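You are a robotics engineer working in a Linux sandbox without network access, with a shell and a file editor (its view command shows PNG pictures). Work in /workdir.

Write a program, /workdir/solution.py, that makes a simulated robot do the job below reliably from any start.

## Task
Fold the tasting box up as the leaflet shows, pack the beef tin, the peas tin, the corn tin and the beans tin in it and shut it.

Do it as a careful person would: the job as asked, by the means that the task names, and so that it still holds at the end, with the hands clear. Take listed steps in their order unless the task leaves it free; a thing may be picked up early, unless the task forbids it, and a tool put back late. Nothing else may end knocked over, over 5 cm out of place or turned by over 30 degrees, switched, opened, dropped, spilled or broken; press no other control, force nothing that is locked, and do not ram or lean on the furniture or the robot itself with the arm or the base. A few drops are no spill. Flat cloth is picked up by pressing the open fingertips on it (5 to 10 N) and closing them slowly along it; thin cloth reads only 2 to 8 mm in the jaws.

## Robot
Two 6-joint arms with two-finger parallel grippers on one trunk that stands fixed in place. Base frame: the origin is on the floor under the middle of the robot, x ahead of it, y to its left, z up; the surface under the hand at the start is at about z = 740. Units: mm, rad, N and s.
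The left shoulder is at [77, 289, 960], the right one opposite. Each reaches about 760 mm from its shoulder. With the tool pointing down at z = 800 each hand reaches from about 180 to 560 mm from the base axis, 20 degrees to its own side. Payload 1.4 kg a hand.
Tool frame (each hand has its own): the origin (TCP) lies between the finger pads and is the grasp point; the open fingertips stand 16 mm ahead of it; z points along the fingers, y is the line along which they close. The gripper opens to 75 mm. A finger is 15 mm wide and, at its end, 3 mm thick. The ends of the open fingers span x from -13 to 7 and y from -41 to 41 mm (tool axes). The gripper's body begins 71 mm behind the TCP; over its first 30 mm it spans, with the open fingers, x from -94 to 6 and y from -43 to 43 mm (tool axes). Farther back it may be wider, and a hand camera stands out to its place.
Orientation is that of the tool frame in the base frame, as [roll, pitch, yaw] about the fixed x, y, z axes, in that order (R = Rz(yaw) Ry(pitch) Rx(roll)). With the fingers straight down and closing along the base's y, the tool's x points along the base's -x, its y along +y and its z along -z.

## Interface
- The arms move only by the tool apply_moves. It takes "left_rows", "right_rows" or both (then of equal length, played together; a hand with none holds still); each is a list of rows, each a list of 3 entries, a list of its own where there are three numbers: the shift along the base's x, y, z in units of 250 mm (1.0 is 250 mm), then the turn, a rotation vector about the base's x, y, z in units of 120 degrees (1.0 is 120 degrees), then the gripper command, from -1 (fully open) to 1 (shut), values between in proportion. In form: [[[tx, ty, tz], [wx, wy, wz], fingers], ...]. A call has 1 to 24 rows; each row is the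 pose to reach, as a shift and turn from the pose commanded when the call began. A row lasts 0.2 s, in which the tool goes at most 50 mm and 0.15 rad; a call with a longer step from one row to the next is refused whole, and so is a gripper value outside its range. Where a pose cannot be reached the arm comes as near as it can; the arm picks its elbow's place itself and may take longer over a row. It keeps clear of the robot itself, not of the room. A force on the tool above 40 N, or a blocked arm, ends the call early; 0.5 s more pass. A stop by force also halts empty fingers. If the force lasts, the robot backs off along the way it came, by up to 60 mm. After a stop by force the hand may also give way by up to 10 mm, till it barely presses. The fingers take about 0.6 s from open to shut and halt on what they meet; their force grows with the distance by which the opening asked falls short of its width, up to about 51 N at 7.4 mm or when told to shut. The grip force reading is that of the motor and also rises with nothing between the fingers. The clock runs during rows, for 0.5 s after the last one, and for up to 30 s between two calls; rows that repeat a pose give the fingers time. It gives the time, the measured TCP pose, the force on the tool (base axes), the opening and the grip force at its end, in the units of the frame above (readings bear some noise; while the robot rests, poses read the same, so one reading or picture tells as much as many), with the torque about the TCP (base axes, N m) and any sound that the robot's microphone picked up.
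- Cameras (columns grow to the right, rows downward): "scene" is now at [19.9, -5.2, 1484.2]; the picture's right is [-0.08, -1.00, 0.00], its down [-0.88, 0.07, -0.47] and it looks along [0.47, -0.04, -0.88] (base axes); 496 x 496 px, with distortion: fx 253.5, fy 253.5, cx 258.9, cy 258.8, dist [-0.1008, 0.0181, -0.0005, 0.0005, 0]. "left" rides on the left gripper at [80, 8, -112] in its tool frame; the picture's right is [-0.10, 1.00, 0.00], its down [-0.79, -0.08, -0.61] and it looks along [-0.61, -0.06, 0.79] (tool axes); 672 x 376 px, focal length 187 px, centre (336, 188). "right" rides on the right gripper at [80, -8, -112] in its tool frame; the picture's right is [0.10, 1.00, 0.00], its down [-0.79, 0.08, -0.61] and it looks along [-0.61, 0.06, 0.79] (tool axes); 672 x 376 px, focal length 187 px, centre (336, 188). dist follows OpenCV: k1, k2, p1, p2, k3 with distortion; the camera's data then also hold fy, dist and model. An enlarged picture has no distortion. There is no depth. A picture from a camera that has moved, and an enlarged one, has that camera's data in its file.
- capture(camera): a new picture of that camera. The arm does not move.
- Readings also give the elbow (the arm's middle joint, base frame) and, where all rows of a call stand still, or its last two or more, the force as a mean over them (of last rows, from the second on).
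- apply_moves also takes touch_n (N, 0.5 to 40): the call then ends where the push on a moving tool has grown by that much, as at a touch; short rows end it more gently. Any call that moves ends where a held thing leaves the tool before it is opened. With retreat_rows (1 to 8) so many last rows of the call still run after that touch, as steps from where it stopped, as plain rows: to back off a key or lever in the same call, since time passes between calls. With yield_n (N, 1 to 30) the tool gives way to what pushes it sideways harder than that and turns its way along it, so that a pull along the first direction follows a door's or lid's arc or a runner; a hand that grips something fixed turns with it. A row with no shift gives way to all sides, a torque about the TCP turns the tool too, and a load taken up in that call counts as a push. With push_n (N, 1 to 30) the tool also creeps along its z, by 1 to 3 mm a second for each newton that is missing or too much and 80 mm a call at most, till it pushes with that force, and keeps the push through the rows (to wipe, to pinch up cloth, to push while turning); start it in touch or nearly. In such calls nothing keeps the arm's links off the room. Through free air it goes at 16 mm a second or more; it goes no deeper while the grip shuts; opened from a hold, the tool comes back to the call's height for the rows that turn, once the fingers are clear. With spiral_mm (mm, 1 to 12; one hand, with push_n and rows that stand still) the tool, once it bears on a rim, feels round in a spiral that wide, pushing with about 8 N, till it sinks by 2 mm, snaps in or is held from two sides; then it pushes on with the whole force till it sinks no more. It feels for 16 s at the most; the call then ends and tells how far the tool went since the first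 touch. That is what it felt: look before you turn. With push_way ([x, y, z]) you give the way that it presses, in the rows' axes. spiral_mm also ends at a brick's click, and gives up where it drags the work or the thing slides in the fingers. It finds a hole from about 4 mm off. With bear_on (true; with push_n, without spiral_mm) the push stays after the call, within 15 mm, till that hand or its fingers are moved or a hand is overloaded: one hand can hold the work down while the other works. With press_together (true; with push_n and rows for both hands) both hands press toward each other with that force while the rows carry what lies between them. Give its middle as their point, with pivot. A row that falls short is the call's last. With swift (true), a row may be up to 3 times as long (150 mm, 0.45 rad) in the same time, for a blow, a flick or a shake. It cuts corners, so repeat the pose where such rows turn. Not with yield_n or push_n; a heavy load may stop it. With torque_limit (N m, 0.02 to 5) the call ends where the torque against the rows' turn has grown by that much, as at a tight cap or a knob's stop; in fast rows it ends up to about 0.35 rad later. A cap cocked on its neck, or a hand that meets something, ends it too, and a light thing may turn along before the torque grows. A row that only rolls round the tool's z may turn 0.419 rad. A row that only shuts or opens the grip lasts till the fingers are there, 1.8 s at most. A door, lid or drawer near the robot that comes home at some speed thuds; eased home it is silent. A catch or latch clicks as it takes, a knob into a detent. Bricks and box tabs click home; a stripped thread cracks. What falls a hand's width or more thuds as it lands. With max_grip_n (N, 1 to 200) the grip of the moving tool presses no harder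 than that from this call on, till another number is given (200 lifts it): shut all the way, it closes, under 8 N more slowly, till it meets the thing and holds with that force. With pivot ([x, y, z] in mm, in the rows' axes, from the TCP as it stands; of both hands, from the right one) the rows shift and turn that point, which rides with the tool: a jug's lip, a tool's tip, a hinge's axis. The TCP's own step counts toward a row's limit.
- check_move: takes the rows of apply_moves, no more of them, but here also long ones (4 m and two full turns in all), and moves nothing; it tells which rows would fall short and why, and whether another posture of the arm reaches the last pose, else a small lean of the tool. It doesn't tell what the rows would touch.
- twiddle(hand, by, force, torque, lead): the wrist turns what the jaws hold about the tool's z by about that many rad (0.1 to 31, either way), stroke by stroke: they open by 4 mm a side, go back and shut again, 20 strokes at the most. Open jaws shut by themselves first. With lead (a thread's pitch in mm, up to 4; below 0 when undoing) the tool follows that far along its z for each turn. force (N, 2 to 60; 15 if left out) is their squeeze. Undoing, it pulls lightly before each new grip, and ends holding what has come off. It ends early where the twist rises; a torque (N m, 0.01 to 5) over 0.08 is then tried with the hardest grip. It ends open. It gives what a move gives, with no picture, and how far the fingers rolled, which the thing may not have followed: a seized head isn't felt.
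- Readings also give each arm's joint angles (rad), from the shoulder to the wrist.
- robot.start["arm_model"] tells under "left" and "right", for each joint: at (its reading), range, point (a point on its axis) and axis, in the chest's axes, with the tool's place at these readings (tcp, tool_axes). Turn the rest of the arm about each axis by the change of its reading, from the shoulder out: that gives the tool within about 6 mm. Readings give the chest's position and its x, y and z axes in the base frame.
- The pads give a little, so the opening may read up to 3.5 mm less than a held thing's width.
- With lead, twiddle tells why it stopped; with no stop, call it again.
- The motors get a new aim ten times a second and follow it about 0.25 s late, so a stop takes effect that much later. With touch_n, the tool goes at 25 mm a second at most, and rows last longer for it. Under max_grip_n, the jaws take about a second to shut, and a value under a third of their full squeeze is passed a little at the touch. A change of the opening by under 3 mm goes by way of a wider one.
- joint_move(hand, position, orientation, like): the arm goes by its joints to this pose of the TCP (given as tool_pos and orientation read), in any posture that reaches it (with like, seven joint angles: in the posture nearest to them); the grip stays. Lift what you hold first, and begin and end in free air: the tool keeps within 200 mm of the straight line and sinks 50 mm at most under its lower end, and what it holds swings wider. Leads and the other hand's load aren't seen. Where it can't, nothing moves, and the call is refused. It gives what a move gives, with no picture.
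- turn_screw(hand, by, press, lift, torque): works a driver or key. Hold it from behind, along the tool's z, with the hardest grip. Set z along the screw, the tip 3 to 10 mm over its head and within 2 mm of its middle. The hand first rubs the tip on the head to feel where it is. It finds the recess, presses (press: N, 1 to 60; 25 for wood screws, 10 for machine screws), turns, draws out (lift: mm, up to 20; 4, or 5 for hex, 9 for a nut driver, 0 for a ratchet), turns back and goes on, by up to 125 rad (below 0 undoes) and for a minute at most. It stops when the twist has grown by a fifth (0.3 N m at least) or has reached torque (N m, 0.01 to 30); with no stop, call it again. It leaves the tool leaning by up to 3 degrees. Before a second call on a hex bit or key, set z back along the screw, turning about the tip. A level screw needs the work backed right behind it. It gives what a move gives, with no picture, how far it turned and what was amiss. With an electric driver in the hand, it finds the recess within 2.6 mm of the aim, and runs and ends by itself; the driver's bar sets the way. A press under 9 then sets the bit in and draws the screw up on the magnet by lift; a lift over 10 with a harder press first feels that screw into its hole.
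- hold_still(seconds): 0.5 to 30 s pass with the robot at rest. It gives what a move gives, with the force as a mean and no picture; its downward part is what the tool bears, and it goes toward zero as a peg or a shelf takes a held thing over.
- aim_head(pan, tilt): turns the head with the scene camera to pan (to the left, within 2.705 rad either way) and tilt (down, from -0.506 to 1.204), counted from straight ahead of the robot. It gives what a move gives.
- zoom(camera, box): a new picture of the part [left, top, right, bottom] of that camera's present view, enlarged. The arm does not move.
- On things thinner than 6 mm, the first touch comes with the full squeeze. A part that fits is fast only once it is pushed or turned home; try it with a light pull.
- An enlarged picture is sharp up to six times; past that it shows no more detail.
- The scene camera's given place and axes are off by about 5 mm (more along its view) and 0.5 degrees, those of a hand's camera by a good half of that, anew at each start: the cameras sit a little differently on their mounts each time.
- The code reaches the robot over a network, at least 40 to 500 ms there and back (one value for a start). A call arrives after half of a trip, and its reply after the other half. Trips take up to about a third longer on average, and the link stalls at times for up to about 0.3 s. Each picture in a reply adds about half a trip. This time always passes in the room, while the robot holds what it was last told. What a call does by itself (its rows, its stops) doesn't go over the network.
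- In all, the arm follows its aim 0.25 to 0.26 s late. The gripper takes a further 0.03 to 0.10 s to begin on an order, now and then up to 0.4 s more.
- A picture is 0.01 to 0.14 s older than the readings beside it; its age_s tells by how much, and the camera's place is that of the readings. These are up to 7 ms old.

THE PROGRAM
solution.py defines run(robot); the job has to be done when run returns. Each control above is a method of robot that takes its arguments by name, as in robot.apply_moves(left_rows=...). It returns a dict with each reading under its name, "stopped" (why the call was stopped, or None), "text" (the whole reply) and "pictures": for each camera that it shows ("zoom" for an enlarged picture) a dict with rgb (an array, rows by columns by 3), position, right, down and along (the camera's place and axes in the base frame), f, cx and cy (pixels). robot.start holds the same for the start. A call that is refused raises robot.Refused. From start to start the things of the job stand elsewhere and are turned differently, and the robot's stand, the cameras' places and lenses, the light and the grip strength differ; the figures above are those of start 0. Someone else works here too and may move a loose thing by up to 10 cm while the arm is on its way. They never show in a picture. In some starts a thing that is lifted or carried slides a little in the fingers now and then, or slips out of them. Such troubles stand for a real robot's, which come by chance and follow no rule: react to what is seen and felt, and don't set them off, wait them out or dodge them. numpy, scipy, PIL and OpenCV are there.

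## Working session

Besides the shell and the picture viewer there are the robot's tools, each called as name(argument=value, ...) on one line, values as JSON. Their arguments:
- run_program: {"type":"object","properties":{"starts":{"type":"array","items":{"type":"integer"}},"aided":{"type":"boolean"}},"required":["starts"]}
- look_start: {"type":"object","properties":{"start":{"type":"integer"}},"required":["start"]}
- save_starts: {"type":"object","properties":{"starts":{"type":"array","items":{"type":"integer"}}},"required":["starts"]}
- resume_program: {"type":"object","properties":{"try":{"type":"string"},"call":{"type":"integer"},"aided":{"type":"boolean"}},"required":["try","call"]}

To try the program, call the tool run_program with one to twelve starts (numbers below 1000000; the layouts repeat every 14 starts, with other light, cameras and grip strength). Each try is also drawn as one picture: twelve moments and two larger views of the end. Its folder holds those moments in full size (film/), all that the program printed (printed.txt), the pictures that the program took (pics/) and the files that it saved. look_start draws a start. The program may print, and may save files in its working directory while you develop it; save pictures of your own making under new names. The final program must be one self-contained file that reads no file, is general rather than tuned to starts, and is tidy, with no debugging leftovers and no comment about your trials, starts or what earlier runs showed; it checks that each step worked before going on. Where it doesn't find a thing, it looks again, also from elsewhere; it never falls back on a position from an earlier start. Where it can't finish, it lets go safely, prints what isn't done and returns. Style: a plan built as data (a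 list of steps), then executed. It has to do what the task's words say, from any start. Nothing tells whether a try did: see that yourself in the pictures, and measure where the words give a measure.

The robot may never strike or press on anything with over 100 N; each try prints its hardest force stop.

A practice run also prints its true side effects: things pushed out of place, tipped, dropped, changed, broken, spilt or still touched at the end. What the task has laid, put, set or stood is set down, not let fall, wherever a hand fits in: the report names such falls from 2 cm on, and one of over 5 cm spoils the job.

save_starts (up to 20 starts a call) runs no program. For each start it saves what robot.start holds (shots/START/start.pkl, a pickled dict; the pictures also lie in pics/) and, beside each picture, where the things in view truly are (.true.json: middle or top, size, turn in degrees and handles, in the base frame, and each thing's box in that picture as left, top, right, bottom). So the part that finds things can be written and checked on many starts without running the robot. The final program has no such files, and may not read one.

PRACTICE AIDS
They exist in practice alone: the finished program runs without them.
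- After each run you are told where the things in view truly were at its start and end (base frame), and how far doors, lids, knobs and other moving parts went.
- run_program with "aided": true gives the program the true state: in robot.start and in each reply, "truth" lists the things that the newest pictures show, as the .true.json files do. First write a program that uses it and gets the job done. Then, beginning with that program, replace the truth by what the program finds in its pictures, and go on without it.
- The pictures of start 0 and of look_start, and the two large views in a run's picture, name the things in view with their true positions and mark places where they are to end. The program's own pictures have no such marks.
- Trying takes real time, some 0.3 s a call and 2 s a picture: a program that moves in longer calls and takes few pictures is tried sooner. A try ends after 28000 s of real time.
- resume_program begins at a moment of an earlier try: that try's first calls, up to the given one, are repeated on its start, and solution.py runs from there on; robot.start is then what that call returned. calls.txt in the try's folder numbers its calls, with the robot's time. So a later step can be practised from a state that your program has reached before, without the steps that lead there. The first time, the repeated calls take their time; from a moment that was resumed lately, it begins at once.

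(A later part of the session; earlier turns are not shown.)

```bash
cd /workdir; ls; wc -l src/*; cat src/a_geometry.py src/b_motion.py
```

```text
__pycache__
an1.py
an2.py
an3.py
an4.py
an5.py
an6.py
an7.py
an8.py
cal10.py
cal_016_start10.pkl
cal_016_start5.pkl
chk.py
data
e1.py
e10.py
e11.py
e12.py
e13.py
e14.py
e15.py
e16.py
e17.py
e18.py
e19.py
e2.py
e20.py
e21.py
e22.py
e3.py
e4.py
e5.py
e6.py
e7.py
e8.py
e9.py
ed.py
geo.py
keepcal.py
kin.py
last.sh
lg.sh
lib.py
lib2.py
mk.py
mk.sh
mkcal.py
model.py
mont.py
off.py
outl.py
p1.py
p2.py
p3.py
pics
plot.py
r1.py
rect.py
runs
s1.py
shots
sm.sh
solution.py
src
st.py
st2.py
st3.py
st4.py
st5.py
start0
t1.py
t10.py
t11.py
t12.py
t13.py
t14.py
t15.py
t16.py
t17.py
t18.py
t19.py
t2.py
t3.py
t4.py
t5.py
top.py
v1.py
v2.py
x1.py
x2.py
x3.py
  207 src/a_geometry.py
  232 src/b_motion.py
  282 src/c_vision.py
  183 src/d_job.py
  444 src/e_skills.py
  171 src/f_pack.py
  111 src/g_plan.py
  126 src/z_dev.py
 1756 total
"""Fold the tasting box, pack the four tins in it and shut it.

Lengths are in mm and angles in degrees unless a name or comment says otherwise.
Box frame: u to the right, v from the front wall to the lid, w up from the table,
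with the origin under the middle of the box's floor. Moves are written for the
right hand and mirrored in u for the left.
"""
from collections import namedtuple

import cv2
import numpy as np
from scipy.optimize import least_squares
from scipy.spatial.transform import Rotation, Slerp

HANDS = ("left", "right")
SIGN = {"left": -1, "right": 1}
OTHER = {"left": "right", "right": "left"}
TABLE = 740.0
UP = np.array([0.0, 0.0, 1.0])


class Hitch(Exception):
    """An action did not go as meant; the hands withdraw and the step is looked at again."""


# ---------------------------------------------------------------- geometry

def sin(angle):
    return np.sin(np.radians(angle))


def cos(angle):
    return np.cos(np.radians(angle))


def norm(vector):
    return float(np.linalg.norm(vector))


def unit(vector):
    return np.asarray(vector, float) / norm(vector)


def spin(axis, radians):
    """Rotation matrix about a unit axis."""
    x, y, z = axis
    k = np.array([[0, -z, y], [z, 0, -x], [-y, x, 0]])
    return np.eye(3) + np.sin(radians) * k + (1 - np.cos(radians)) * k @ k


def yawed(angle):
    return spin(UP, np.radians(angle))


def rotvec(matrix):
    return Rotation.from_matrix(matrix).as_rotvec()


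def matrix_of(vector):
    return Rotation.from_rotvec(vector).as_matrix()


def tool_axes(along, spine):
    """Tool axes with z along the fingers and x, the camera's side, as near `spine` as can be."""
    z = unit(along)
    x = unit(spine - z * np.dot(spine, z))
    return np.column_stack([x, np.cross(z, x), z])


def pointing(lean=0, tilt=0):
    """Fingers down, turned by `lean` toward the box's middle and by `tilt` toward +v."""
    return np.array([-sin(lean), cos(lean) * sin(tilt), -cos(lean) * cos(tilt)])


def compass(angle):
    """A level direction in the box frame: 0 is +v, 180 is -v and 270 is +u."""
    return np.array([-sin(angle), cos(angle), 0.0])


NEAR, OUTWARD = compass(180), compass(270)


class Way(namedtuple("Way", "point axes gap finger", defaults=(0.0, 0))):
    """A pose of a hand in the base frame, with the jaws `gap` apart. `point` is the tip of
    the finger on the tool's +y or -y side (finger 1 or -1), or the middle between the tips."""

    @property
    def tip(self):
        return self.point - self.axes[:, 1] * self.finger * self.gap / 2

    def moved(self, shift):
        return self._replace(point=self.point + shift)

    def raised(self, height):
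        return self.moved(UP * height)

    def backed(self, distance):
        return self.moved(-distance * self.axes[:, 2])

    def opened(self, gap):
        return Way(self.tip, self.axes, gap)


# ---------------------------------------------------------------- the box and the tins

CARD = 3.0
Panel = namedtuple("Panel", "parent crease outward outline")


def mirrored(half):
    return half + [(-u, v) for u, v in half[::-1]]


def blank_panels():
    """Each panel of the flat blank: its parent, a point on its crease, the way it
    lies from there and its outline, anticlockwise."""
    panels = {
        "floor": Panel(None, (0, 0), (0, 1), mirrored([(86.5, -74), (86.5, 74)])),
        "front wall": Panel("floor", (0, -74), (0, -1), mirrored([(87, -121), (87, -74)])),
        "wall top": Panel("front wall", (0, -121), (0, -1), mirrored([(83, -127.6), (83, -121)])),
        "inner wall": Panel("wall top", (0, -127.6), (0, -1),
                            mirrored([(62, -173.5), (80, -171.5), (83, -127.6)])),
        "back wall": Panel("floor", (0, 74), (0, 1), mirrored([(86, 74), (86, 121)])),
        "lid": Panel("back wall", (0, 121), (0, 1), mirrored([(82, 121), (82, 257)])),
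        "tuck": Panel("lid", (0, 257), (0, 1), mirrored([(76, 257), (65, 296)])),
    }
    for hand, s in SIGN.items():
        side = hand + " side"
        for name, parent, (u, v), (du, dv), outline in (
            ("side", "floor", (86.5, 0), (1, 0), [(86.5, -71), (133.5, -71), (133.5, 71), (86.5, 71)]),
            ("front ear", side, (110, -70.7), (0, -1),
             [(89, -129.5), (121, -129.5), (131.5, -110), (131.5, -70.7), (89, -70.7)]),
            ("back ear", side, (110, 70.7), (0, 1),
             [(89, 70.7), (131.5, 70.7), (131.5, 104.5), (121, 124), (89, 124)]),
            ("wing", "lid", (82, 190), (1, 0),
             [(82, 126), (89, 126), (97, 130), (105, 139), (113, 152), (120, 167), (120, 236), (82, 250)]),
        ):
            panels[f"{hand} {name}"] = Panel(parent, (s * u, v), (s * du, dv),
                                             [(s * a, b) for a, b in outline][::s])
    return panels


PANELS = blank_panels()
TRAY = {"front wall": 90, "wall top": 90, "inner wall": 90,
        **{f"{hand} {part}": 90 for hand in HANDS for part in ("side", "front ear")}}
SHUT = {"back wall": 89, "lid": 91, "tuck": 88}
BLANK_OUTLINE = np.array(mirrored([
    (30, -171.5), (32, -174.5), (62, -174.5), (64, -171.5), (80, -171.5), (83, -122), (87, -122),
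    (89, -129.5), (121, -129.5), (131.5, -110), (131.5, -71), (133.5, -71), (133.5, 71), (131.5, 71),
    (131.5, 104.5), (121, 124), (89, 124), (89, 126), (97, 130), (105, 139), (113, 152), (120, 167),
    (120, 236), (82, 250), (82, 257), (76, 257), (65, 296)]))


class Box:
    """Where the box lies (yaw 0: its lid away from the robot) and how far each crease is folded."""

    def __init__(self, x, y, yaw, angles=None):
        self.pose = np.array([x, y, yaw], float)
        self.angles = dict(angles or dict.fromkeys(list(PANELS)[1:], 0.0))
        self.origin = np.array([x, y, TABLE])
        self.axes = yawed(yaw - 90)

    def __getitem__(self, crease):
        return self.angles[crease]

    def vector(self, hand, vector):
        return self.axes @ np.multiply(vector, (SIGN[hand], 1, 1))

    def local(self, hand, point):
        return self.axes.T @ (point - self.origin) * (SIGN[hand], 1, 1)

    def way(self, hand, point, along, spine, gap=0.0, finger=None):
        """A Way from box coordinates; `finger` is the direction in which the working finger lies."""
        axes = tool_axes(self.vector(hand, along), self.vector(hand, spine))
        side = 0 if finger is None else int(np.sign(axes[:, 1] @ self.vector(hand, finger)))
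        return Way(self.origin + self.vector(hand, point), axes, gap, side)

    def slabs(self):
        """Each panel's outline in the base frame, on its lower and on its upper face."""
        frames, slabs = {None: (self.axes, self.origin)}, {}
        for name, (parent, crease, (du, dv), outline) in PANELS.items():
            fold = spin((dv, -du, 0), np.radians(self.angles.get(name, 0)))
            hinge = np.array([*crease, CARD / 2])
            axes, origin = frames[parent]
            axes, origin = frames[name] = axes @ fold, origin + axes @ (hinge - fold @ hinge)
            lower = origin + np.array(outline) @ axes[:, :2].T
            slabs[name] = np.array([lower, lower + CARD * axes[:, 2]])
        return slabs


def on_lid(wall, lid, along, off=0):
    """(v, w) of a point `along` the lid from its crease and `off` its inner face."""
    slope = wall + lid
    return (74 + 47 * cos(wall) + along * cos(slope) - off * sin(slope),
            CARD / 2 + 47 * sin(wall) + along * sin(slope) + off * cos(slope))


TIN = np.array([66.0, 52.0, 20.0])
TIN_TOP, TIN_LABEL = np.array([64.0, 50.0, 20.0]), np.array([54.0, 32.0, 20.0])
TIN_CORNERS = np.array([(a, b, c) for c in (-1, 1) for a, b in ((-1, -1), (1, -1), (1, 1), (-1, 1))]) / 2
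# Colours as (log red/green, log blue/green), counted from the white table top.
TIN_COLOURS = {"beef tin": (0.75, -0.05), "peas tin": (-0.42, -0.33),
               "corn tin": (0.19, -0.95), "beans tin": (-0.35, 0.38)}
CARD_COLOUR = np.array([0.16, -0.26])
Tin = namedtuple("Tin", "centre axes")


# ---------------------------------------------------------------- the arms

JOINTS = [0, 1, 3, 4, 5, 6]
TIP = 16.0
STROKE = 75.0
FULL_GRIP = 200
DOWN = [0, 0, -1]


class Arm:
    """One arm's kinematics. `offsets` (rad) and `shift` turn its joint readings into its true
    pose, and `mount` is how its camera truly sits (shift and rotation vector in the tool frame)."""

    def __init__(self, model, chest):
        self.rest = np.array(model["at"])[JOINTS]
        self.limits = np.array(model["range"])[JOINTS].T + [[0.07], [-0.07]]
        self.limits[0, 2] += 0.2
        self.points = np.array(model["point"])[JOINTS] + chest
        self.directions = [unit(axis) for axis in np.array(model["axis"])[JOINTS]]
        self.axes = Rotation.from_matrix(np.transpose(model["tool_axes"])).as_matrix()
        self.tip = np.array(model["tcp"]) + chest + TIP * self.axes[:, 2]
        self.offsets, self.shift, self.mount = np.zeros(6), np.zeros(3), np.zeros(6)

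    def forward(self, joints, aside=0.0):
        """Place, axes and Jacobian of the point `aside` from the tip along the tool's y."""
        turn, shift, points, directions = np.eye(3), np.zeros(3), [], []
        for point, direction, angle in zip(self.points, self.directions, joints - self.rest):
            points.append(turn @ point + shift)
            directions.append(turn @ direction)
            step = spin(directions[-1], angle)
            turn, shift = step @ turn, points[-1] + step @ (shift - points[-1])
        tip = turn @ (self.tip + aside * self.axes[:, 1]) + shift
        jacobian = np.vstack([np.cross(directions, tip - np.array(points)).T, np.transpose(directions)])
        return tip, turn @ self.axes, jacobian

    def truly(self, joints, aside=0.0):
        tip, axes, jacobian = self.forward(joints + self.offsets, aside)
        return tip + self.shift, axes, jacobian

    def inverse(self, way, joints):
        """Joint readings that bring the way's point there, with the tool turned off the way's
        axes by no more than the reach demands; also what is left of the distance and turn."""
        weights = np.array([1, 1, 1, 20, 20, 20])
        for _ in range(60):
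            point, axes, jacobian = self.truly(joints, way.finger * way.gap / 2)
            error = np.r_[way.point - point, rotvec(way.axes @ axes.T)] * weights
            jacobian = jacobian * weights[:, None]
            for _ in range(2):
                step = np.linalg.solve(jacobian.T @ jacobian + 10 * np.eye(6), jacobian.T @ error)
                jacobian[:, np.where(step < 0, joints <= self.limits[0], joints >= self.limits[1])] = 0
            if norm(step) < 2e-4:
                break
            joints = np.clip(joints + step * min(1, 0.3 / np.abs(step).max()), *self.limits)
        return joints, norm(error)

    def posture(self, way):
        seeds = [np.array([0.6, 0.7, 1.6, 0.6, 1.57, roll]) for roll in (-1.2, 1.2)]
        return min((self.inverse(way, seed) for seed in seeds), key=lambda found: found[1])

    def reachable(self, way):
        """The way itself, or the same point with the least turned tool that gets there."""
        joints, _ = self.posture(way)
        return Way(*self.truly(joints)[:2], way.gap), joints

    def corrected(self, way, joints, sign):
        """A read pose as it truly is (sign 1), or a true pose as it will read (sign -1)."""
        pair = self.forward(joints), self.truly(joints)
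        (tip0, axes0, _), (tip1, axes1, _) = pair[::sign]
        return Way(way.tip + tip1 - tip0, axes1 @ axes0.T @ way.axes, way.gap)


class Hands:
    """Moves the fingertips along Ways and keeps track of what each arm was last told."""

    def __init__(self, robot):
        self.robot, self.reply, self.heard = robot, robot.start, []
        chest = np.array(robot.start["chest position"])
        self.arms = {hand: Arm(robot.start["arm_model"][hand], chest) for hand in HANDS}
        self.told, self.aim = {}, {}
        for hand in HANDS:
            self.rebase(hand, min(STROKE, self.reply[hand + "_opening"]))

    def call(self, control, **arguments):
        try:
            reply = getattr(self.robot, control)(**arguments)
        except self.robot.Refused as refusal:
            raise Hitch(f"{control} was refused: {refusal}") from refusal
        if "left_tool_pos" in reply:
            self.reply = reply
        if reply.get("heard"):
            self.heard.append(reply["heard"])
        return reply

    def joints(self, hand):
        return np.array(self.reply[hand + "_joint angles"])[JOINTS]

    def reading(self, hand):
        axes = Rotation.from_euler("xyz", self.reply[hand + "_orientation"]).as_matrix()
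        return Way(self.reply[hand + "_tool_pos"] + TIP * axes[:, 2], axes, self.reply[hand + "_opening"])

    def actual(self, hand):
        return self.arms[hand].corrected(self.reading(hand), self.joints(hand), 1)

    def fingertip(self, hand, way):
        """Where the way's working finger, or the middle between the tips, has got to."""
        now = self.actual(hand)
        return now.point + now.axes[:, 1] * way.finger * now.gap / 2

    def lag(self, hand):
        return self.actual(hand).point - self.aim[hand].point

    def rebase(self, hand, gap=None):
        """Count further moves from where the hand is, after a call that moved its command."""
        gap = self.aim[hand].gap if gap is None else gap
        self.told[hand] = self.reading(hand).opened(gap)
        self.aim[hand] = self.actual(hand).opened(gap)

    def anchor(self, hand):
        """In free air: give the arm its aim anew, as an absolute pose."""
        told = self.told[hand]
        try:
            self.call("joint_move", hand=hand, position=told.backed(TIP).point.tolist(),
                      orientation=Rotation.from_matrix(told.axes).as_euler("xyz").tolist())
        except Hitch:
            aim = self.aim[hand]
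            self.rebase(hand)
            self.go(hand, aim, rest=1)

    def rows(self, hand, ways, step):
        """The ways cut into rows, each as a pair: the true pose and the pose to tell the arm."""
        arm, rows = self.arms[hand], []
        start, joints = self.aim[hand], arm.posture(self.aim[hand])[0]
        for way in ways:
            end, end_joints = arm.reachable(way)
            turns = [start.axes, end.axes]
            if norm(rotvec(end.axes @ start.axes.T)) > 1:
                turns[1:1] = [arm.truly(q)[1] for q in np.linspace(joints, end_joints, 13)[1:-1]]
            sweep = max(norm(rotvec(b @ a.T)) for a, b in zip(turns, turns[1:])) * (len(turns) - 1)
            count = max(1, int(np.ceil(max(norm(end.point - start.point) / step, sweep / 0.12) - 1e-3)))
            turning = Slerp(np.linspace(0, 1, len(turns)), Rotation.from_matrix(turns))
            for share in np.linspace(0, 1, count + 1)[1:]:
                row = Way(start.point + share * (end.point - start.point), turning(share).as_matrix(),
                          start.gap + share * (end.gap - start.gap))
                joints, _ = arm.inverse(row, joints)
                row = Way(*arm.truly(joints)[:2], row.gap)
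                rows.append((row, arm.corrected(row, joints, -1)))
            start = end
        return rows

    def row_of(self, hand, told):
        start = self.told[hand]
        return [((told.backed(TIP).point - start.backed(TIP).point) / 250).tolist(),
                (rotvec(told.axes @ start.axes.T) / np.radians(120)).tolist(),
                float(np.clip(1 - 2 * told.gap / STROKE, -1, 1))]

    def in_reach(self, hand, ways):
        arm = self.arms[hand]
        rows = [self.row_of(hand, arm.corrected(*arm.reachable(way), -1)) for way in ways]
        return hand + " hand would fall short" not in self.call("check_move", **{hand + "_rows": rows})

    def go(self, hand, ways, **options):
        self.move({hand: [ways] if isinstance(ways, Way) else ways}, **options)

    def move(self, ways, step=36, rest=0, slack=35, carrying=False, **options):
        """Take each hand through its ways, `step` a row, and stand for `rest` rows at the end.
        A hand that ends more than `slack` off its aim has been held up."""
        rows = {hand: self.rows(hand, path, step) for hand, path in ways.items()}
        count = max(map(len, rows.values())) + rest
        rows = {hand: part + part[-1:] * (count - len(part)) for hand, part in rows.items()}
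        for first in range(0, count, 24):
            parts = {hand: part[first:first + 24] for hand, part in rows.items()}
            stop = self.call("apply_moves", **options, **{
                hand + "_rows": [self.row_of(hand, told) for _, told in part] for hand, part in parts.items()
            })["stopped"]
            for hand, part in parts.items():
                self.aim[hand], self.told[hand] = part[-1]
            if not stop and all(norm(self.lag(hand)) < slack for hand in ways):
                continue
            for hand in ways:
                self.rebase(hand)
            if carrying or "held thing left" not in (stop or ""):
                raise Hitch(stop or "a hand did not get where it was sent")
            reached = first + int(stop.split("row ")[1].split()[0]) - 1
            remaining = {hand: [aim for aim, _ in part[reached:]] for hand, part in rows.items()}
            return self.move(remaining, step=min(40, 1.3 * step), slack=slack, **options)

    def settle(self, hand, way, sag=(0, 0, 0), **options):
        """Go to the way and make up for the sag; gives the shift of the aim that this took."""
        shift = np.array(sag, float)
        for attempt in range(3):
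            self.go(hand, way.moved(shift), rest=1, **options)
            miss = way.point - self.fingertip(hand, way)
            if np.abs(miss).max() < 1.5 or attempt == 2:
                return shift
            shift = shift + 0.8 * miss

    def approach(self, hand, way, clearance=150, **options):
        """Cross at `clearance` over the table and come straight down to the way."""
        height, here = TABLE + clearance, self.aim[hand]
        above = [pose.raised(height - pose.point[2]) for pose in (here, way) if pose.point[2] < height - 10]
        self.go(hand, above + [way], rest=1, **options)

    def press(self, hand, force, **options):
        """Creep down from just above something till the fingers push on it and sink no more."""
        for _ in range(4):
            height = self.reading(hand).point[2]
            self.go(hand, self.aim[hand], rest=3 if force > 10 else 8, slack=90, push_n=force, push_way=DOWN, **options)
            self.rebase(hand)
            if force > 10 or height - self.reading(hand).point[2] < 5:
                return

    def grip(self, hand, gap, force=FULL_GRIP):
        self.go(hand, self.aim[hand].opened(gap), rest=3, max_grip_n=force)

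    def lift(self, hand, height):
        self.go(hand, self.aim[hand].raised(height))
        self.anchor(hand)

    def park(self, hands=HANDS):
        """Up and out to the sides, where the arms hide nothing from the head."""
        ways = {}
        for hand in hands:
            here = self.aim[hand]
            home = Way(np.array([250, -SIGN[hand] * 430, TABLE + 180]), tool_axes(DOWN, (-1, 0, 0)), here.gap)
            if norm(here.point - home.point) > 5:
                ways[hand] = [here.raised(max(0, TABLE + 140 - here.point[2])), home]
        if ways:
            self.move(ways, max_grip_n=FULL_GRIP)
        for hand in ways:
            self.anchor(hand)
```

```bash
cd /workdir; cat src/c_vision.py src/d_job.py
```

```text
# ---------------------------------------------------------------- pictures

class Picture:
    """A camera's picture with its place; `colours` and `brightness` are given per pixel."""

    def __init__(self, shot):
        self.position = np.array(shot["position"], float)
        self.axes = Rotation.from_matrix(np.column_stack([shot["right"], shot["down"], shot["along"]])).as_matrix()
        self.focal = np.array([shot["f"], shot.get("fy", shot["f"])])
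        self.centre = np.array([shot["cx"], shot["cy"]]) - 0.5
        self.distortion = shot.get("dist")
        self.rgb = cv2.GaussianBlur(shot["rgb"].astype(np.float32), (0, 0), 0.6)
        self.brightness = self.rgb.mean(axis=2)
        self.colours = np.log((self.rgb[..., ::2] + 8) / (self.rgb[..., 1:2] + 8))
        self.clear = np.ones_like(self.brightness)

    def project(self, points, position=None, axes=None):
        position, axes = (self.position, self.axes) if position is None else (position, axes)
        rays = (points - position) @ axes
        plane = rays[..., :2] / np.maximum(rays[..., 2:], 1.0)
        if self.distortion is not None:
            k1, k2, p1, p2, k3 = self.distortion
            x, y, r = plane[..., 0], plane[..., 1], (plane ** 2).sum(axis=-1)
            scale = 1 + k1 * r + k2 * r ** 2 + k3 * r ** 3
            plane = np.stack([x * scale + 2 * p1 * x * y + p2 * (r + 2 * x * x),
                              y * scale + p1 * (r + 2 * y * y) + 2 * p2 * x * y], axis=-1)
        return self.centre + self.focal * plane

    def scale(self, point):
        """Pixels per mm at that point."""
        return self.focal[0] / max(1.0, (point - self.position) @ self.axes[:, 2])

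    def sample(self, layer, pixels):
        pixels = pixels.astype(np.float32)
        return cv2.remap(layer, pixels[..., 0], pixels[..., 1], cv2.INTER_LINEAR)

    def from_above(self, layer, height, cell):
        """The layer on a level grid over the table (rows along x, columns along y), and the grid."""
        x, y = np.meshgrid(np.arange(60, 880, cell), np.arange(-600, 640, cell), indexing="ij")
        grid = np.stack([x, y, np.full(x.shape, height)], axis=-1)
        return self.sample(layer, self.project(grid)), grid

    def paint(self, canvas, points, value=255):
        """Fill the convex hull of the points' image."""
        pixels = np.clip(self.project(points.reshape(-1, 3)), -4000, 4000)
        cv2.fillConvexPoly(canvas, cv2.convexHull((16 * pixels).round().astype(np.int32)), value, cv2.LINE_AA, 4)

    def canvas(self):
        return np.zeros(self.brightness.shape, np.uint8)

    def white(self):
        return np.median(self.colours[self.brightness > np.percentile(self.brightness, 75)], axis=0)

    def likeness(self, colour):
        """From -1 to 1: whether a pixel has the hue of `colour` and about half its strength or more."""
        colour = np.float32(colour)
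        share = self.colours @ colour / (colour @ colour)
        astray = np.linalg.norm(self.colours - share[..., None] * colour, axis=2) / norm(colour)
        return np.clip(3 * (share - 0.3 - astray), -1, 1) * self.clear


def climb(score, start, moves, scales):
    """Pattern search: the nearby values with the best score, and that score."""
    best, top = np.array(start, float), score(start)
    for scale in scales:
        for _ in range(8):
            before = top
            for move in [sign * scale * move for move in moves for sign in (1, -1)]:
                while (value := score(best + move)) > top:
                    best, top = best + move, value
            if top == before:
                break
    return best, top


# ---------------------------------------------------------------- seeing the flat blank

def outline_marks():
    """Points along the blank's longer edges and their outward normals, in the box frame."""
    points, normals = [], []
    for a, b in zip(BLANK_OUTLINE, np.roll(BLANK_OUTLINE, -1, axis=0)):
        length, (du, dv) = norm(b - a), unit(b - a)
        if length >= 12:
            for along in np.linspace(2.5, length - 2.5, int(length / 4)):
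                points.append((a[0] + du * along, a[1] + dv * along, CARD))
                normals.append((dv, -du, 0))
    return np.array(points), np.array(normals)


def card_edges(picture, pixels, normals, reach):
    """Where card gives way to the table along each normal, and whether it does."""
    along = np.arange(-reach - 3, reach + 3.1, 0.5)
    probes = pixels[:, None] + normals[:, None] * along[:, None]
    blue, bright, brown = (picture.sample(layer, probes) for layer in (
        np.ascontiguousarray(picture.rgb[..., 2]), picture.brightness,
        picture.colours[..., 0] - picture.colours[..., 1]))
    rise = (blue[:, 7:-5] - blue[:, 5:-7]) * (
        (brown[:, :-12] - brown[:, 12:] > 0.2) & (bright[:, :-12] > 45) & (bright[:, 12:] > 60))
    return pixels + normals * along[6:-6][rise.argmax(axis=1), None], rise.max(axis=1) > 5


def camera_over_blank(picture, box, reaches):
    """The camera's place and axes in the box frame, from the flat blank's outline, or None."""
    points, normals = outline_marks()
    points, normals = box.origin + points @ box.axes.T, normals @ box.axes.T
    points[((picture.position - points) * normals).sum(axis=1) > 0, 2] -= CARD
    tangents = np.cross(UP, normals)

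    def camera(change):
        return picture.position + change[:3], matrix_of(change[3:] / 100) @ picture.axes

    change = np.zeros(6)
    for reach in reaches:
        pixels = picture.project(points, *camera(change))
        across = (picture.project(points + tangents, *camera(change)) - pixels)[:, ::-1] * (-1, 1)
        across /= np.linalg.norm(across, axis=1, keepdims=True) + 1e-9
        edges, found = card_edges(picture, pixels, across, reach)
        if found.sum() < 60:
            return None
        fit = least_squares(lambda x: np.r_[((picture.project(points, *camera(x)) - edges) * across)
                                            .sum(axis=1)[found], 0.03 * x],
                            change, loss="cauchy", f_scale=max(0.5, reach / 6))
        change = fit.x
    position, axes = camera(change)
    good = (np.abs(fit.fun) < 1).sum() > max(60, 0.7 * found.sum())
    return (box.axes.T @ (position - box.origin), box.axes.T @ axes) if good else None


# ---------------------------------------------------------------- seeing the box

RANGES = {"side": (0, 115), "ear": (-50, 130), "wall": (0, 100), "top": (-10, 100),
          "lid": (-15, 100), "tuck": (-10, 110), "wing": (0, 120)}


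def card_layer(picture):
    """From -1 (table) to 1 (card); 0 on the red and the yellow tin."""
    red, blue = picture.colours[..., 0], picture.colours[..., 1]
    share = (red - blue) / (CARD_COLOUR[0] - CARD_COLOUR[1])
    return np.float32(np.clip(4 * (share - 0.55), -1, 1) * picture.clear * (red < 0.55) * (blue > -0.75))


def rim_layer(picture):
    """High where the dark flutes show in a cut edge."""
    around = cv2.medianBlur(picture.brightness.astype(np.uint8), 15).astype(np.float32) + 5
    darker = cv2.GaussianBlur(np.abs(1 - (picture.brightness + 5) / around), (0, 0), 0.8)
    return np.float32((np.clip(darker / 0.12, 0, 2) - 0.7) * picture.clear)


def fluted_edges():
    """For each panel, the corners at which its cut edges across the flutes begin."""
    return {name: [i for i, (a, b) in enumerate(zip(panel.outline, panel.outline[1:] + panel.outline[:1]))
                   if abs(b[1] - a[1]) > 1.5 * abs(b[0] - a[0]) and max(abs(a[0]), abs(b[0])) > 100]
            for name, panel in PANELS.items()}


FLUTED = fluted_edges()


def draw_box(picture, box):
    """The box as the picture should show it: where there is card, and where fluted edges."""
    card, rims = picture.canvas(), picture.canvas()
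    for name, slab in sorted(box.slabs().items(), key=lambda item: item[1][..., 2].max()):
        picture.paint(card, slab)
        picture.paint(rims, slab, 0)
        for i in FLUTED[name]:
            rim = slab[:, [i, (i + 1) % slab.shape[1]]]
            if np.cross(rim[0, 1] - rim[0, 0], rim[1, 0] - rim[0, 0]) @ unit(picture.position - rim[0, 0]) > 0:
                picture.paint(rims, rim)
    return card, rims


def fit_box(pictures, guess, creases):
    """The box that suits the pictures best, with its pose and the named creases left free, and its score."""
    layers = [(picture, card_layer(picture), rim_layer(picture), 255 * picture.scale(guess.origin) ** 2)
              for picture in pictures]
    start = np.r_[guess.pose, [guess[crease] for crease in creases]]

    limits = np.reshape([RANGES[crease.split()[-1]] for crease in creases], (-1, 2)).T

    def build(values):
        return Box(*values[:3], {**guess.angles, **dict(zip(creases, np.clip(values[3:], *limits)))})

    def score(values):
        total = -0.3 * np.abs(values - start)[3:].sum()
        for picture, card_seen, rims_seen, area in layers:
            card, rims = draw_box(picture, build(values))
            total += (np.vdot(card_seen, np.float32(card)) + np.vdot(rims_seen, np.float32(rims))) / area
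        return total

    singles = np.diag([1, 1, 0.4] + [1.5] * len(creases))
    pairs = [singles[3 + i] - singles[3 + creases.index(PANELS[crease].parent)]
             for i, crease in enumerate(creases) if PANELS[crease].parent in creases]
    values, _ = climb(score, start, singles[:3], (4, 2))
    for i, crease in 2 * list(enumerate(creases, 3)):
        tries = [np.r_[values[:i], angle, values[i + 1:]] for angle in np.arange(*limits[:, i - 3], 3)]
        values = max(tries + [values], key=score)
    values, top = climb(score, values, [*singles, *pairs], (2, 1, 0.5, 0.25))
    return build(values), top


def misfit(picture, box):
    """By how much the card's outline is off the box's, on average; large if too little shows."""
    card, _ = draw_box(picture, box)
    width = 2 * int(8 * picture.scale(box.origin)) + 1
    band = (cv2.morphologyEx(card, cv2.MORPH_GRADIENT, np.ones((width, width))) > 127) & (picture.clear > 0)
    wrong = band & (card_layer(picture) * (card - 127.5) < -64)
    return 16 * wrong.sum() / band.sum() if band.sum() > 300 * width * picture.scale(box.origin) / 2 else 16.0


def search_box(picture, shape):
    """The rough pose of a box folded like `shape`, wherever it lies."""
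    cell = 4.0
    seen, grid = picture.from_above(card_layer(picture), TABLE + CARD, cell)
    card, _ = picture.from_above(np.float32(draw_box(picture, shape)[0] > 127), TABLE + CARD, cell)
    middle = (shape.origin[1::-1] - grid[0, 0, 1::-1]) / cell
    best = (-np.inf,)
    for turn in range(-180, 180, 4):
        warp = cv2.getRotationMatrix2D(tuple(middle), turn, 1)
        warp[:, 2] += 90 - middle
        inside = cv2.warpAffine(card, warp, (181, 181))
        ring = cv2.dilate(inside, np.ones((9, 9))) - inside
        match = cv2.filter2D(seen, -1, inside / inside.sum() - ring / ring.sum(), borderType=cv2.BORDER_CONSTANT)
        best = max(best, (match.max(), *grid.reshape(-1, 3)[match.argmax(), :2], shape.pose[2] + turn))
    return Box(best[1], best[2], (best[3] + 180) % 360 - 180, shape.angles)


def front_edge(picture):
    """The x from which on the white table top is seen."""
    white = (np.linalg.norm(picture.colours, axis=2) < 0.12) & (
        picture.brightness > 0.65 * np.percentile(picture.brightness, 80))
    seen, grid = picture.from_above(np.float32(white), TABLE, 3.0)
    runs = cv2.erode(seen, np.ones((7, 1)), anchor=(0, 0))[:, np.abs(grid[0, :, 1] - 50) < 250] > 0.5
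    return float(np.percentile(grid[runs.argmax(axis=0), 0, 0][runs.any(axis=0)], 30))


# ---------------------------------------------------------------- seeing the tins

def fit_tin(picture, name, build, start, moves):
    """The tin, of those that `build` makes of some values, that suits the picture best,
    and how well its coloured top and its white label do, from -1 to 1."""
    like = np.float32(picture.likeness(TIN_COLOURS[name]))
    lettered = np.maximum(like, -0.1)

    def drawn(tin):
        parts = picture.canvas(), picture.canvas(), picture.canvas()
        for part, corners in zip(parts, (TIN_CORNERS * TIN_TOP, TIN_CORNERS[4:] * TIN_TOP, TIN_CORNERS[4:] * TIN_LABEL)):
            picture.paint(part, tin.centre + corners @ tin.axes.T)
        return cv2.subtract(parts[0], parts[1]), cv2.subtract(parts[1], parts[2]), parts[2]

    def score(values):
        sides, rim, _ = drawn(build(values))
        return np.vdot(like, np.float32(rim)) + 0.5 * np.vdot(lettered, np.float32(sides))

    tin = build(climb(score, start, moves, (8, 4, 2, 1, 0.5, 0.25))[0])
    sides, rim, label = ((part > 127) & (picture.clear > 0) for part in drawn(tin))
    scale = picture.scale(tin.centre)
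    if min(rim.sum(), label.sum()) < 500 * scale ** 2:
        return tin, -1.0
    body = sides | rim
    around = (cv2.dilate(np.uint8(body), np.ones((2 * int(8 * scale) + 1,) * 2)) > 0) & ~body
    paper = (np.linalg.norm(picture.colours, axis=2) < 0.25) & (picture.brightness > 0.8 * picture.brightness[rim].mean())
    return tin, float(min((like[rim].mean() - like[around].mean()) / 2, 2.5 * paper[label].mean()))


def lying_tin(picture, name, base):
    """The tin lying on a surface at height `base`, wherever the picture shows it, or None."""
    cell = 2.0
    seen, grid = picture.from_above(np.float32(picture.likeness(TIN_COLOURS[name]) > 0), base + TIN[2], cell)
    radius = np.hypot(*np.mgrid[-32:33, -32:33]) * cell
    kernel = np.float32(np.select([radius < 17, radius < 42, radius < 50, radius < 64], [-1.5, 1, 0, -1]))
    match = cv2.filter2D(seen, -1, kernel)
    for _ in range(3):
        peak = grid.reshape(-1, 3)[match.argmax()]
        match[np.linalg.norm(grid - peak, axis=2) < 50] = -np.inf
        tin, quality = max((fit_tin(picture, name, lambda v: Tin(np.r_[v[:2], base + TIN[2] / 2], yawed(v[2])),
                                    np.r_[peak[:2], yaw], np.diag([1, 1, 2])) for yaw in (0, 60, 120)),
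                           key=lambda found: found[1])
        if quality > 0.45:
            return tin
    return None


# ---------------------------------------------------------------- what the robot knows

# Balls that cover the hand and wrist: middle in the tool frame, counted from the tip, and radius.
HAND_BALLS = [((-10, 25, -20), 30), ((-10, -25, -20), 30), ((-35, 0, -65), 65), ((-45, 0, -110), 75),
              ((85, 0, -140), 40), ((30, 0, -160), 35), ((-44, 0, -180), 55), ((-44, 0, -250), 85)]
# Poses from which a hand's camera sees the blank: tip, lean, tilt and the camera's side.
SURVEY = [((120, 0, 100), 20, 0, 180), ((50, -10, 60), 22, 0, 180), ((0, -70, 80), 0, 0, 130),
          ((90, 45, 60), 0, 0, 180), ((110, 120, 60), 21, 12, 180), ((30, 120, 130), 20, 20, 270),
          ((30, 50, 120), 20, 45, 270), ((40, 0, 60), 0, 0, 270), ((10, -90, 80), 22, -15, 270),
          ((20, -60, 70), 25, 15, 270), ((20, -130, 60), 0, 18, 260), ((90, -100, 60), 25, 15, 300),
          ((30, -20, 70), 25, 5, 215), ((230, -60, 70), 0, 0, 230), ((250, 20, 80), 0, 0, 275)]


class Eyes:
    """Takes pictures and puts them where the cameras truly are."""

    def __init__(self, hands):
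        self.hands, self.whites = hands, {}
        self.head_turn, self.head_shift = np.eye(3), np.zeros(3)
        hands.call("aim_head", pan=0.0, tilt=1.1)
        self.overview = self.capture("scene")

    def capture(self, camera):
        return self.placed(camera, self.hands.call("capture", camera=camera)["pictures"][camera])

    def zoom(self, points, margin):
        """The head's enlarged picture of the part of the table round these points."""
        pixels = self.overview.project(points.reshape(-1, 3))
        low, high = pixels.min(axis=0), pixels.max(axis=0)
        half = (high - low).max() / 2 + margin * self.overview.scale(points.reshape(-1, 3).mean(axis=0))
        size = self.overview.brightness.shape[0]
        half = int(np.clip(half, size / 12, size / 2))
        left, top = np.clip((low + high) / 2 - half, 0, size - 2 * half).astype(int).tolist()
        reply = self.hands.call("zoom", camera="scene", box=[left, top, left + 2 * half, top + 2 * half])
        return self.placed("scene", reply["pictures"]["zoom"])

    def placed(self, camera, shot):
        picture = Picture(shot)
        picture.colours -= self.whites.setdefault(camera, picture.white())
        if camera == "scene":
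            picture.position = self.head_turn @ picture.position + self.head_shift
            picture.axes = self.head_turn @ picture.axes
            self.hide_arms(picture)
        else:
            read = self.hands.reading(camera)
            picture.fixing = read.axes.T @ (picture.position - read.point), read.axes.T @ picture.axes
            picture.joints, picture.read = self.hands.joints(camera), read
            picture.position, picture.axes = self.hand_camera(camera, picture)
        return picture

    def hand_camera(self, hand, picture):
        arm = self.hands.arms[hand]
        tool, turn = arm.corrected(picture.read, picture.joints, 1), matrix_of(arm.mount[3:])
        return (tool.point + tool.axes @ (turn @ picture.fixing[0] + arm.mount[:3]),
                tool.axes @ turn @ picture.fixing[1])

    def hide_arms(self, picture):
        for hand in HANDS:
            tool = self.hands.actual(hand)
            balls = [(tool.point + tool.axes @ middle, radius) for middle, radius in HAND_BALLS]
            balls += [(middle, 65) for middle in np.linspace(balls[-1][0], self.hands.reply[hand + "_elbow"], 7)]
            for middle, radius in balls:
                cv2.circle(picture.clear, picture.project(middle).astype(int).tolist(),
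                           int(radius * picture.scale(middle)), 0, -1)

    def calibrate(self, box, head_view, views):
        """Find the arms' offsets, the camera mounts and head's place that make all views of the
        flat blank agree. Gives the blank's pose and how many views of each hand were used."""
        arms = self.hands.arms
        priors = np.tile(np.r_[0.012, 0.012, 0.012, 0.05, 0.03, 0.02, [12] * 3, [2.5] * 3, [0.005] * 3], 2)

        def adopt(values):
            for hand, part in zip(HANDS, np.split(values[3:] * priors, 2)):
                arms[hand].offsets, arms[hand].shift, arms[hand].mount = np.split(part, [6, 9])
            return Box(*(box.pose + values[:3]))

        def gap(blank, seen, position, axes, lever):
            turn = blank.axes @ seen[1] @ axes.T
            return np.r_[blank.origin + blank.axes @ seen[0] + turn @ lever - position - lever, 150 * rotvec(turn)]

        def residuals(values):
            blank = adopt(values)
            gaps = [gap(blank, head_seen, head_view.position, head_view.axes, np.zeros(3)) / [6, 6, 8, 1.3, 1.3, 1.3]]
            for hand, picture, seen in sights:
                position, axes = self.hand_camera(hand, picture)
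                gaps.append(gap(blank, seen, position, axes, picture.read.point - position) / 1.1)
            return np.concatenate(gaps + [values[3:]])

        head_seen = camera_over_blank(head_view, box, (8, 4, 3))
        if head_seen is None:
            raise Hitch("the blank's outline is not clear from the head")
        values, blank = np.zeros(33), box
        for reaches in ((28, 16, 8, 4, 3), (8, 4, 3)):
            sights = []
            for hand, picture in views:
                picture.position, picture.axes = self.hand_camera(hand, picture)
                if (seen := camera_over_blank(picture, blank, reaches)) is not None:
                    sights.append((hand, picture, seen))
            values = least_squares(residuals, values, loss="soft_l1", f_scale=2, max_nfev=15).x
            blank = adopt(values)
        turn = blank.axes @ head_seen[1] @ head_view.axes.T
        shift = blank.origin + blank.axes @ head_seen[0] - turn @ head_view.position
        self.head_turn, self.head_shift = turn @ self.head_turn, turn @ self.head_shift + shift
        self.overview = self.capture("scene")
        return blank, min(sum(sight[0] == hand for sight in sights) for hand in HANDS)


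class Job:
    """The hands, the eyes and what was last seen."""

    def __init__(self, robot):
        self.hands = Hands(robot)
        self.hands.park()
        self.eyes = Eyes(self.hands)
        self.edge = front_edge(self.eyes.overview)
        self.box = search_box(self.eyes.overview, Box(400, 0, 0))
        self.tins, self.notes, self.locked = {}, {}, {}

    def box_pictures(self, *boxes):
        corners = np.concatenate([slab.reshape(-1, 3) for box in boxes for slab in box.slabs().values()])
        pictures = [self.eyes.zoom(corners, 35)]
        for picture in pictures:
            front = picture.project(np.array([(x, y, TABLE) for x in (60, self.edge + 5) for y in (-400, 400)]))
            cv2.fillConvexPoly(picture.clear, cv2.convexHull(front.astype(np.int32)), 0)
        return pictures

    def side_view(self):
        """The box from low on its right, where a lid that stands ajar shows against the table."""
        self.hands.approach("right", self.box.way("right", (180, -20, 70), pointing(15), OUTWARD))
        picture = self.eyes.capture("right")
        self.hands.park()
        return picture

    def see_box(self, shape=None, views=()):
        """Measure the box's pose and the creases in `shape`, which may have come to the angles
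        given there. Search for the box if it is not where it was."""
        shape = {crease: angle for crease, angle in (shape or {}).items() if crease not in self.locked}
        shapes = [self.box.angles] + [{**self.box.angles, **shape}] * bool(shape)
        bent = [crease for crease, angle in shapes[-1].items() if crease in shape or angle and crease not in self.locked]
        pose = self.box.pose
        for search, creases in ((False, list(shape)), (False, bent), (True, list(shape)), (True, bent)):
            if search:
                pose = search_box(self.eyes.capture("scene"), Box(*pose, shapes[-1])).pose
            guesses = [Box(*pose, angles) for angles in shapes]
            pictures = self.box_pictures(*guesses) + list(views)
            box, _ = max((fit_box(pictures, guess, creases) for guess in guesses), key=lambda found: found[1])
            if misfit(pictures[0], box) < 2:
                self.box = box
                return box
        raise Hitch("the box is not seen in the shape it should have")

    def tin_pictures(self, missing):
        """Pictures in which to look for the tins that are still missing, the likeliest first."""
        for sign in (1, -1):
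            places = [self.tins[name].centre for name in missing if name in self.tins]
            if places := [place for place in places if sign * place[1] > 0]:
                yield self.eyes.zoom(np.array(places), 110)
        for y in (250, -200):
            yield self.eyes.zoom(np.array([450.0, y, TABLE]), 300)
        for hand in HANDS:
            self.hands.approach(hand, Box(330, 0, 0).way(hand, (260, 0, 150), pointing(), NEAR))
            picture = self.eyes.capture(hand)
            self.hands.park()
            yield picture

    def tin_in(self, picture, name):
        """The tin as the picture shows it, on the table or on the box's floor, or None."""
        tin = lying_tin(picture, name, TABLE)
        if tin is not None and np.all(np.abs(self.box.local("right", tin.centre)[:2]) < (85, 72)):
            return lying_tin(picture, name, TABLE + CARD)
        return tin

    def see_tins(self, names):
        missing = list(names)
        pictures = self.tin_pictures(missing)
        while missing:
            if (picture := next(pictures, None)) is None:
                raise Hitch(f"the {missing[0]} is not to be seen")
            for name in list(missing):
                if (tin := self.tin_in(picture, name)) is not None:
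                    self.tins[name] = tin
                    missing.remove(name)
```

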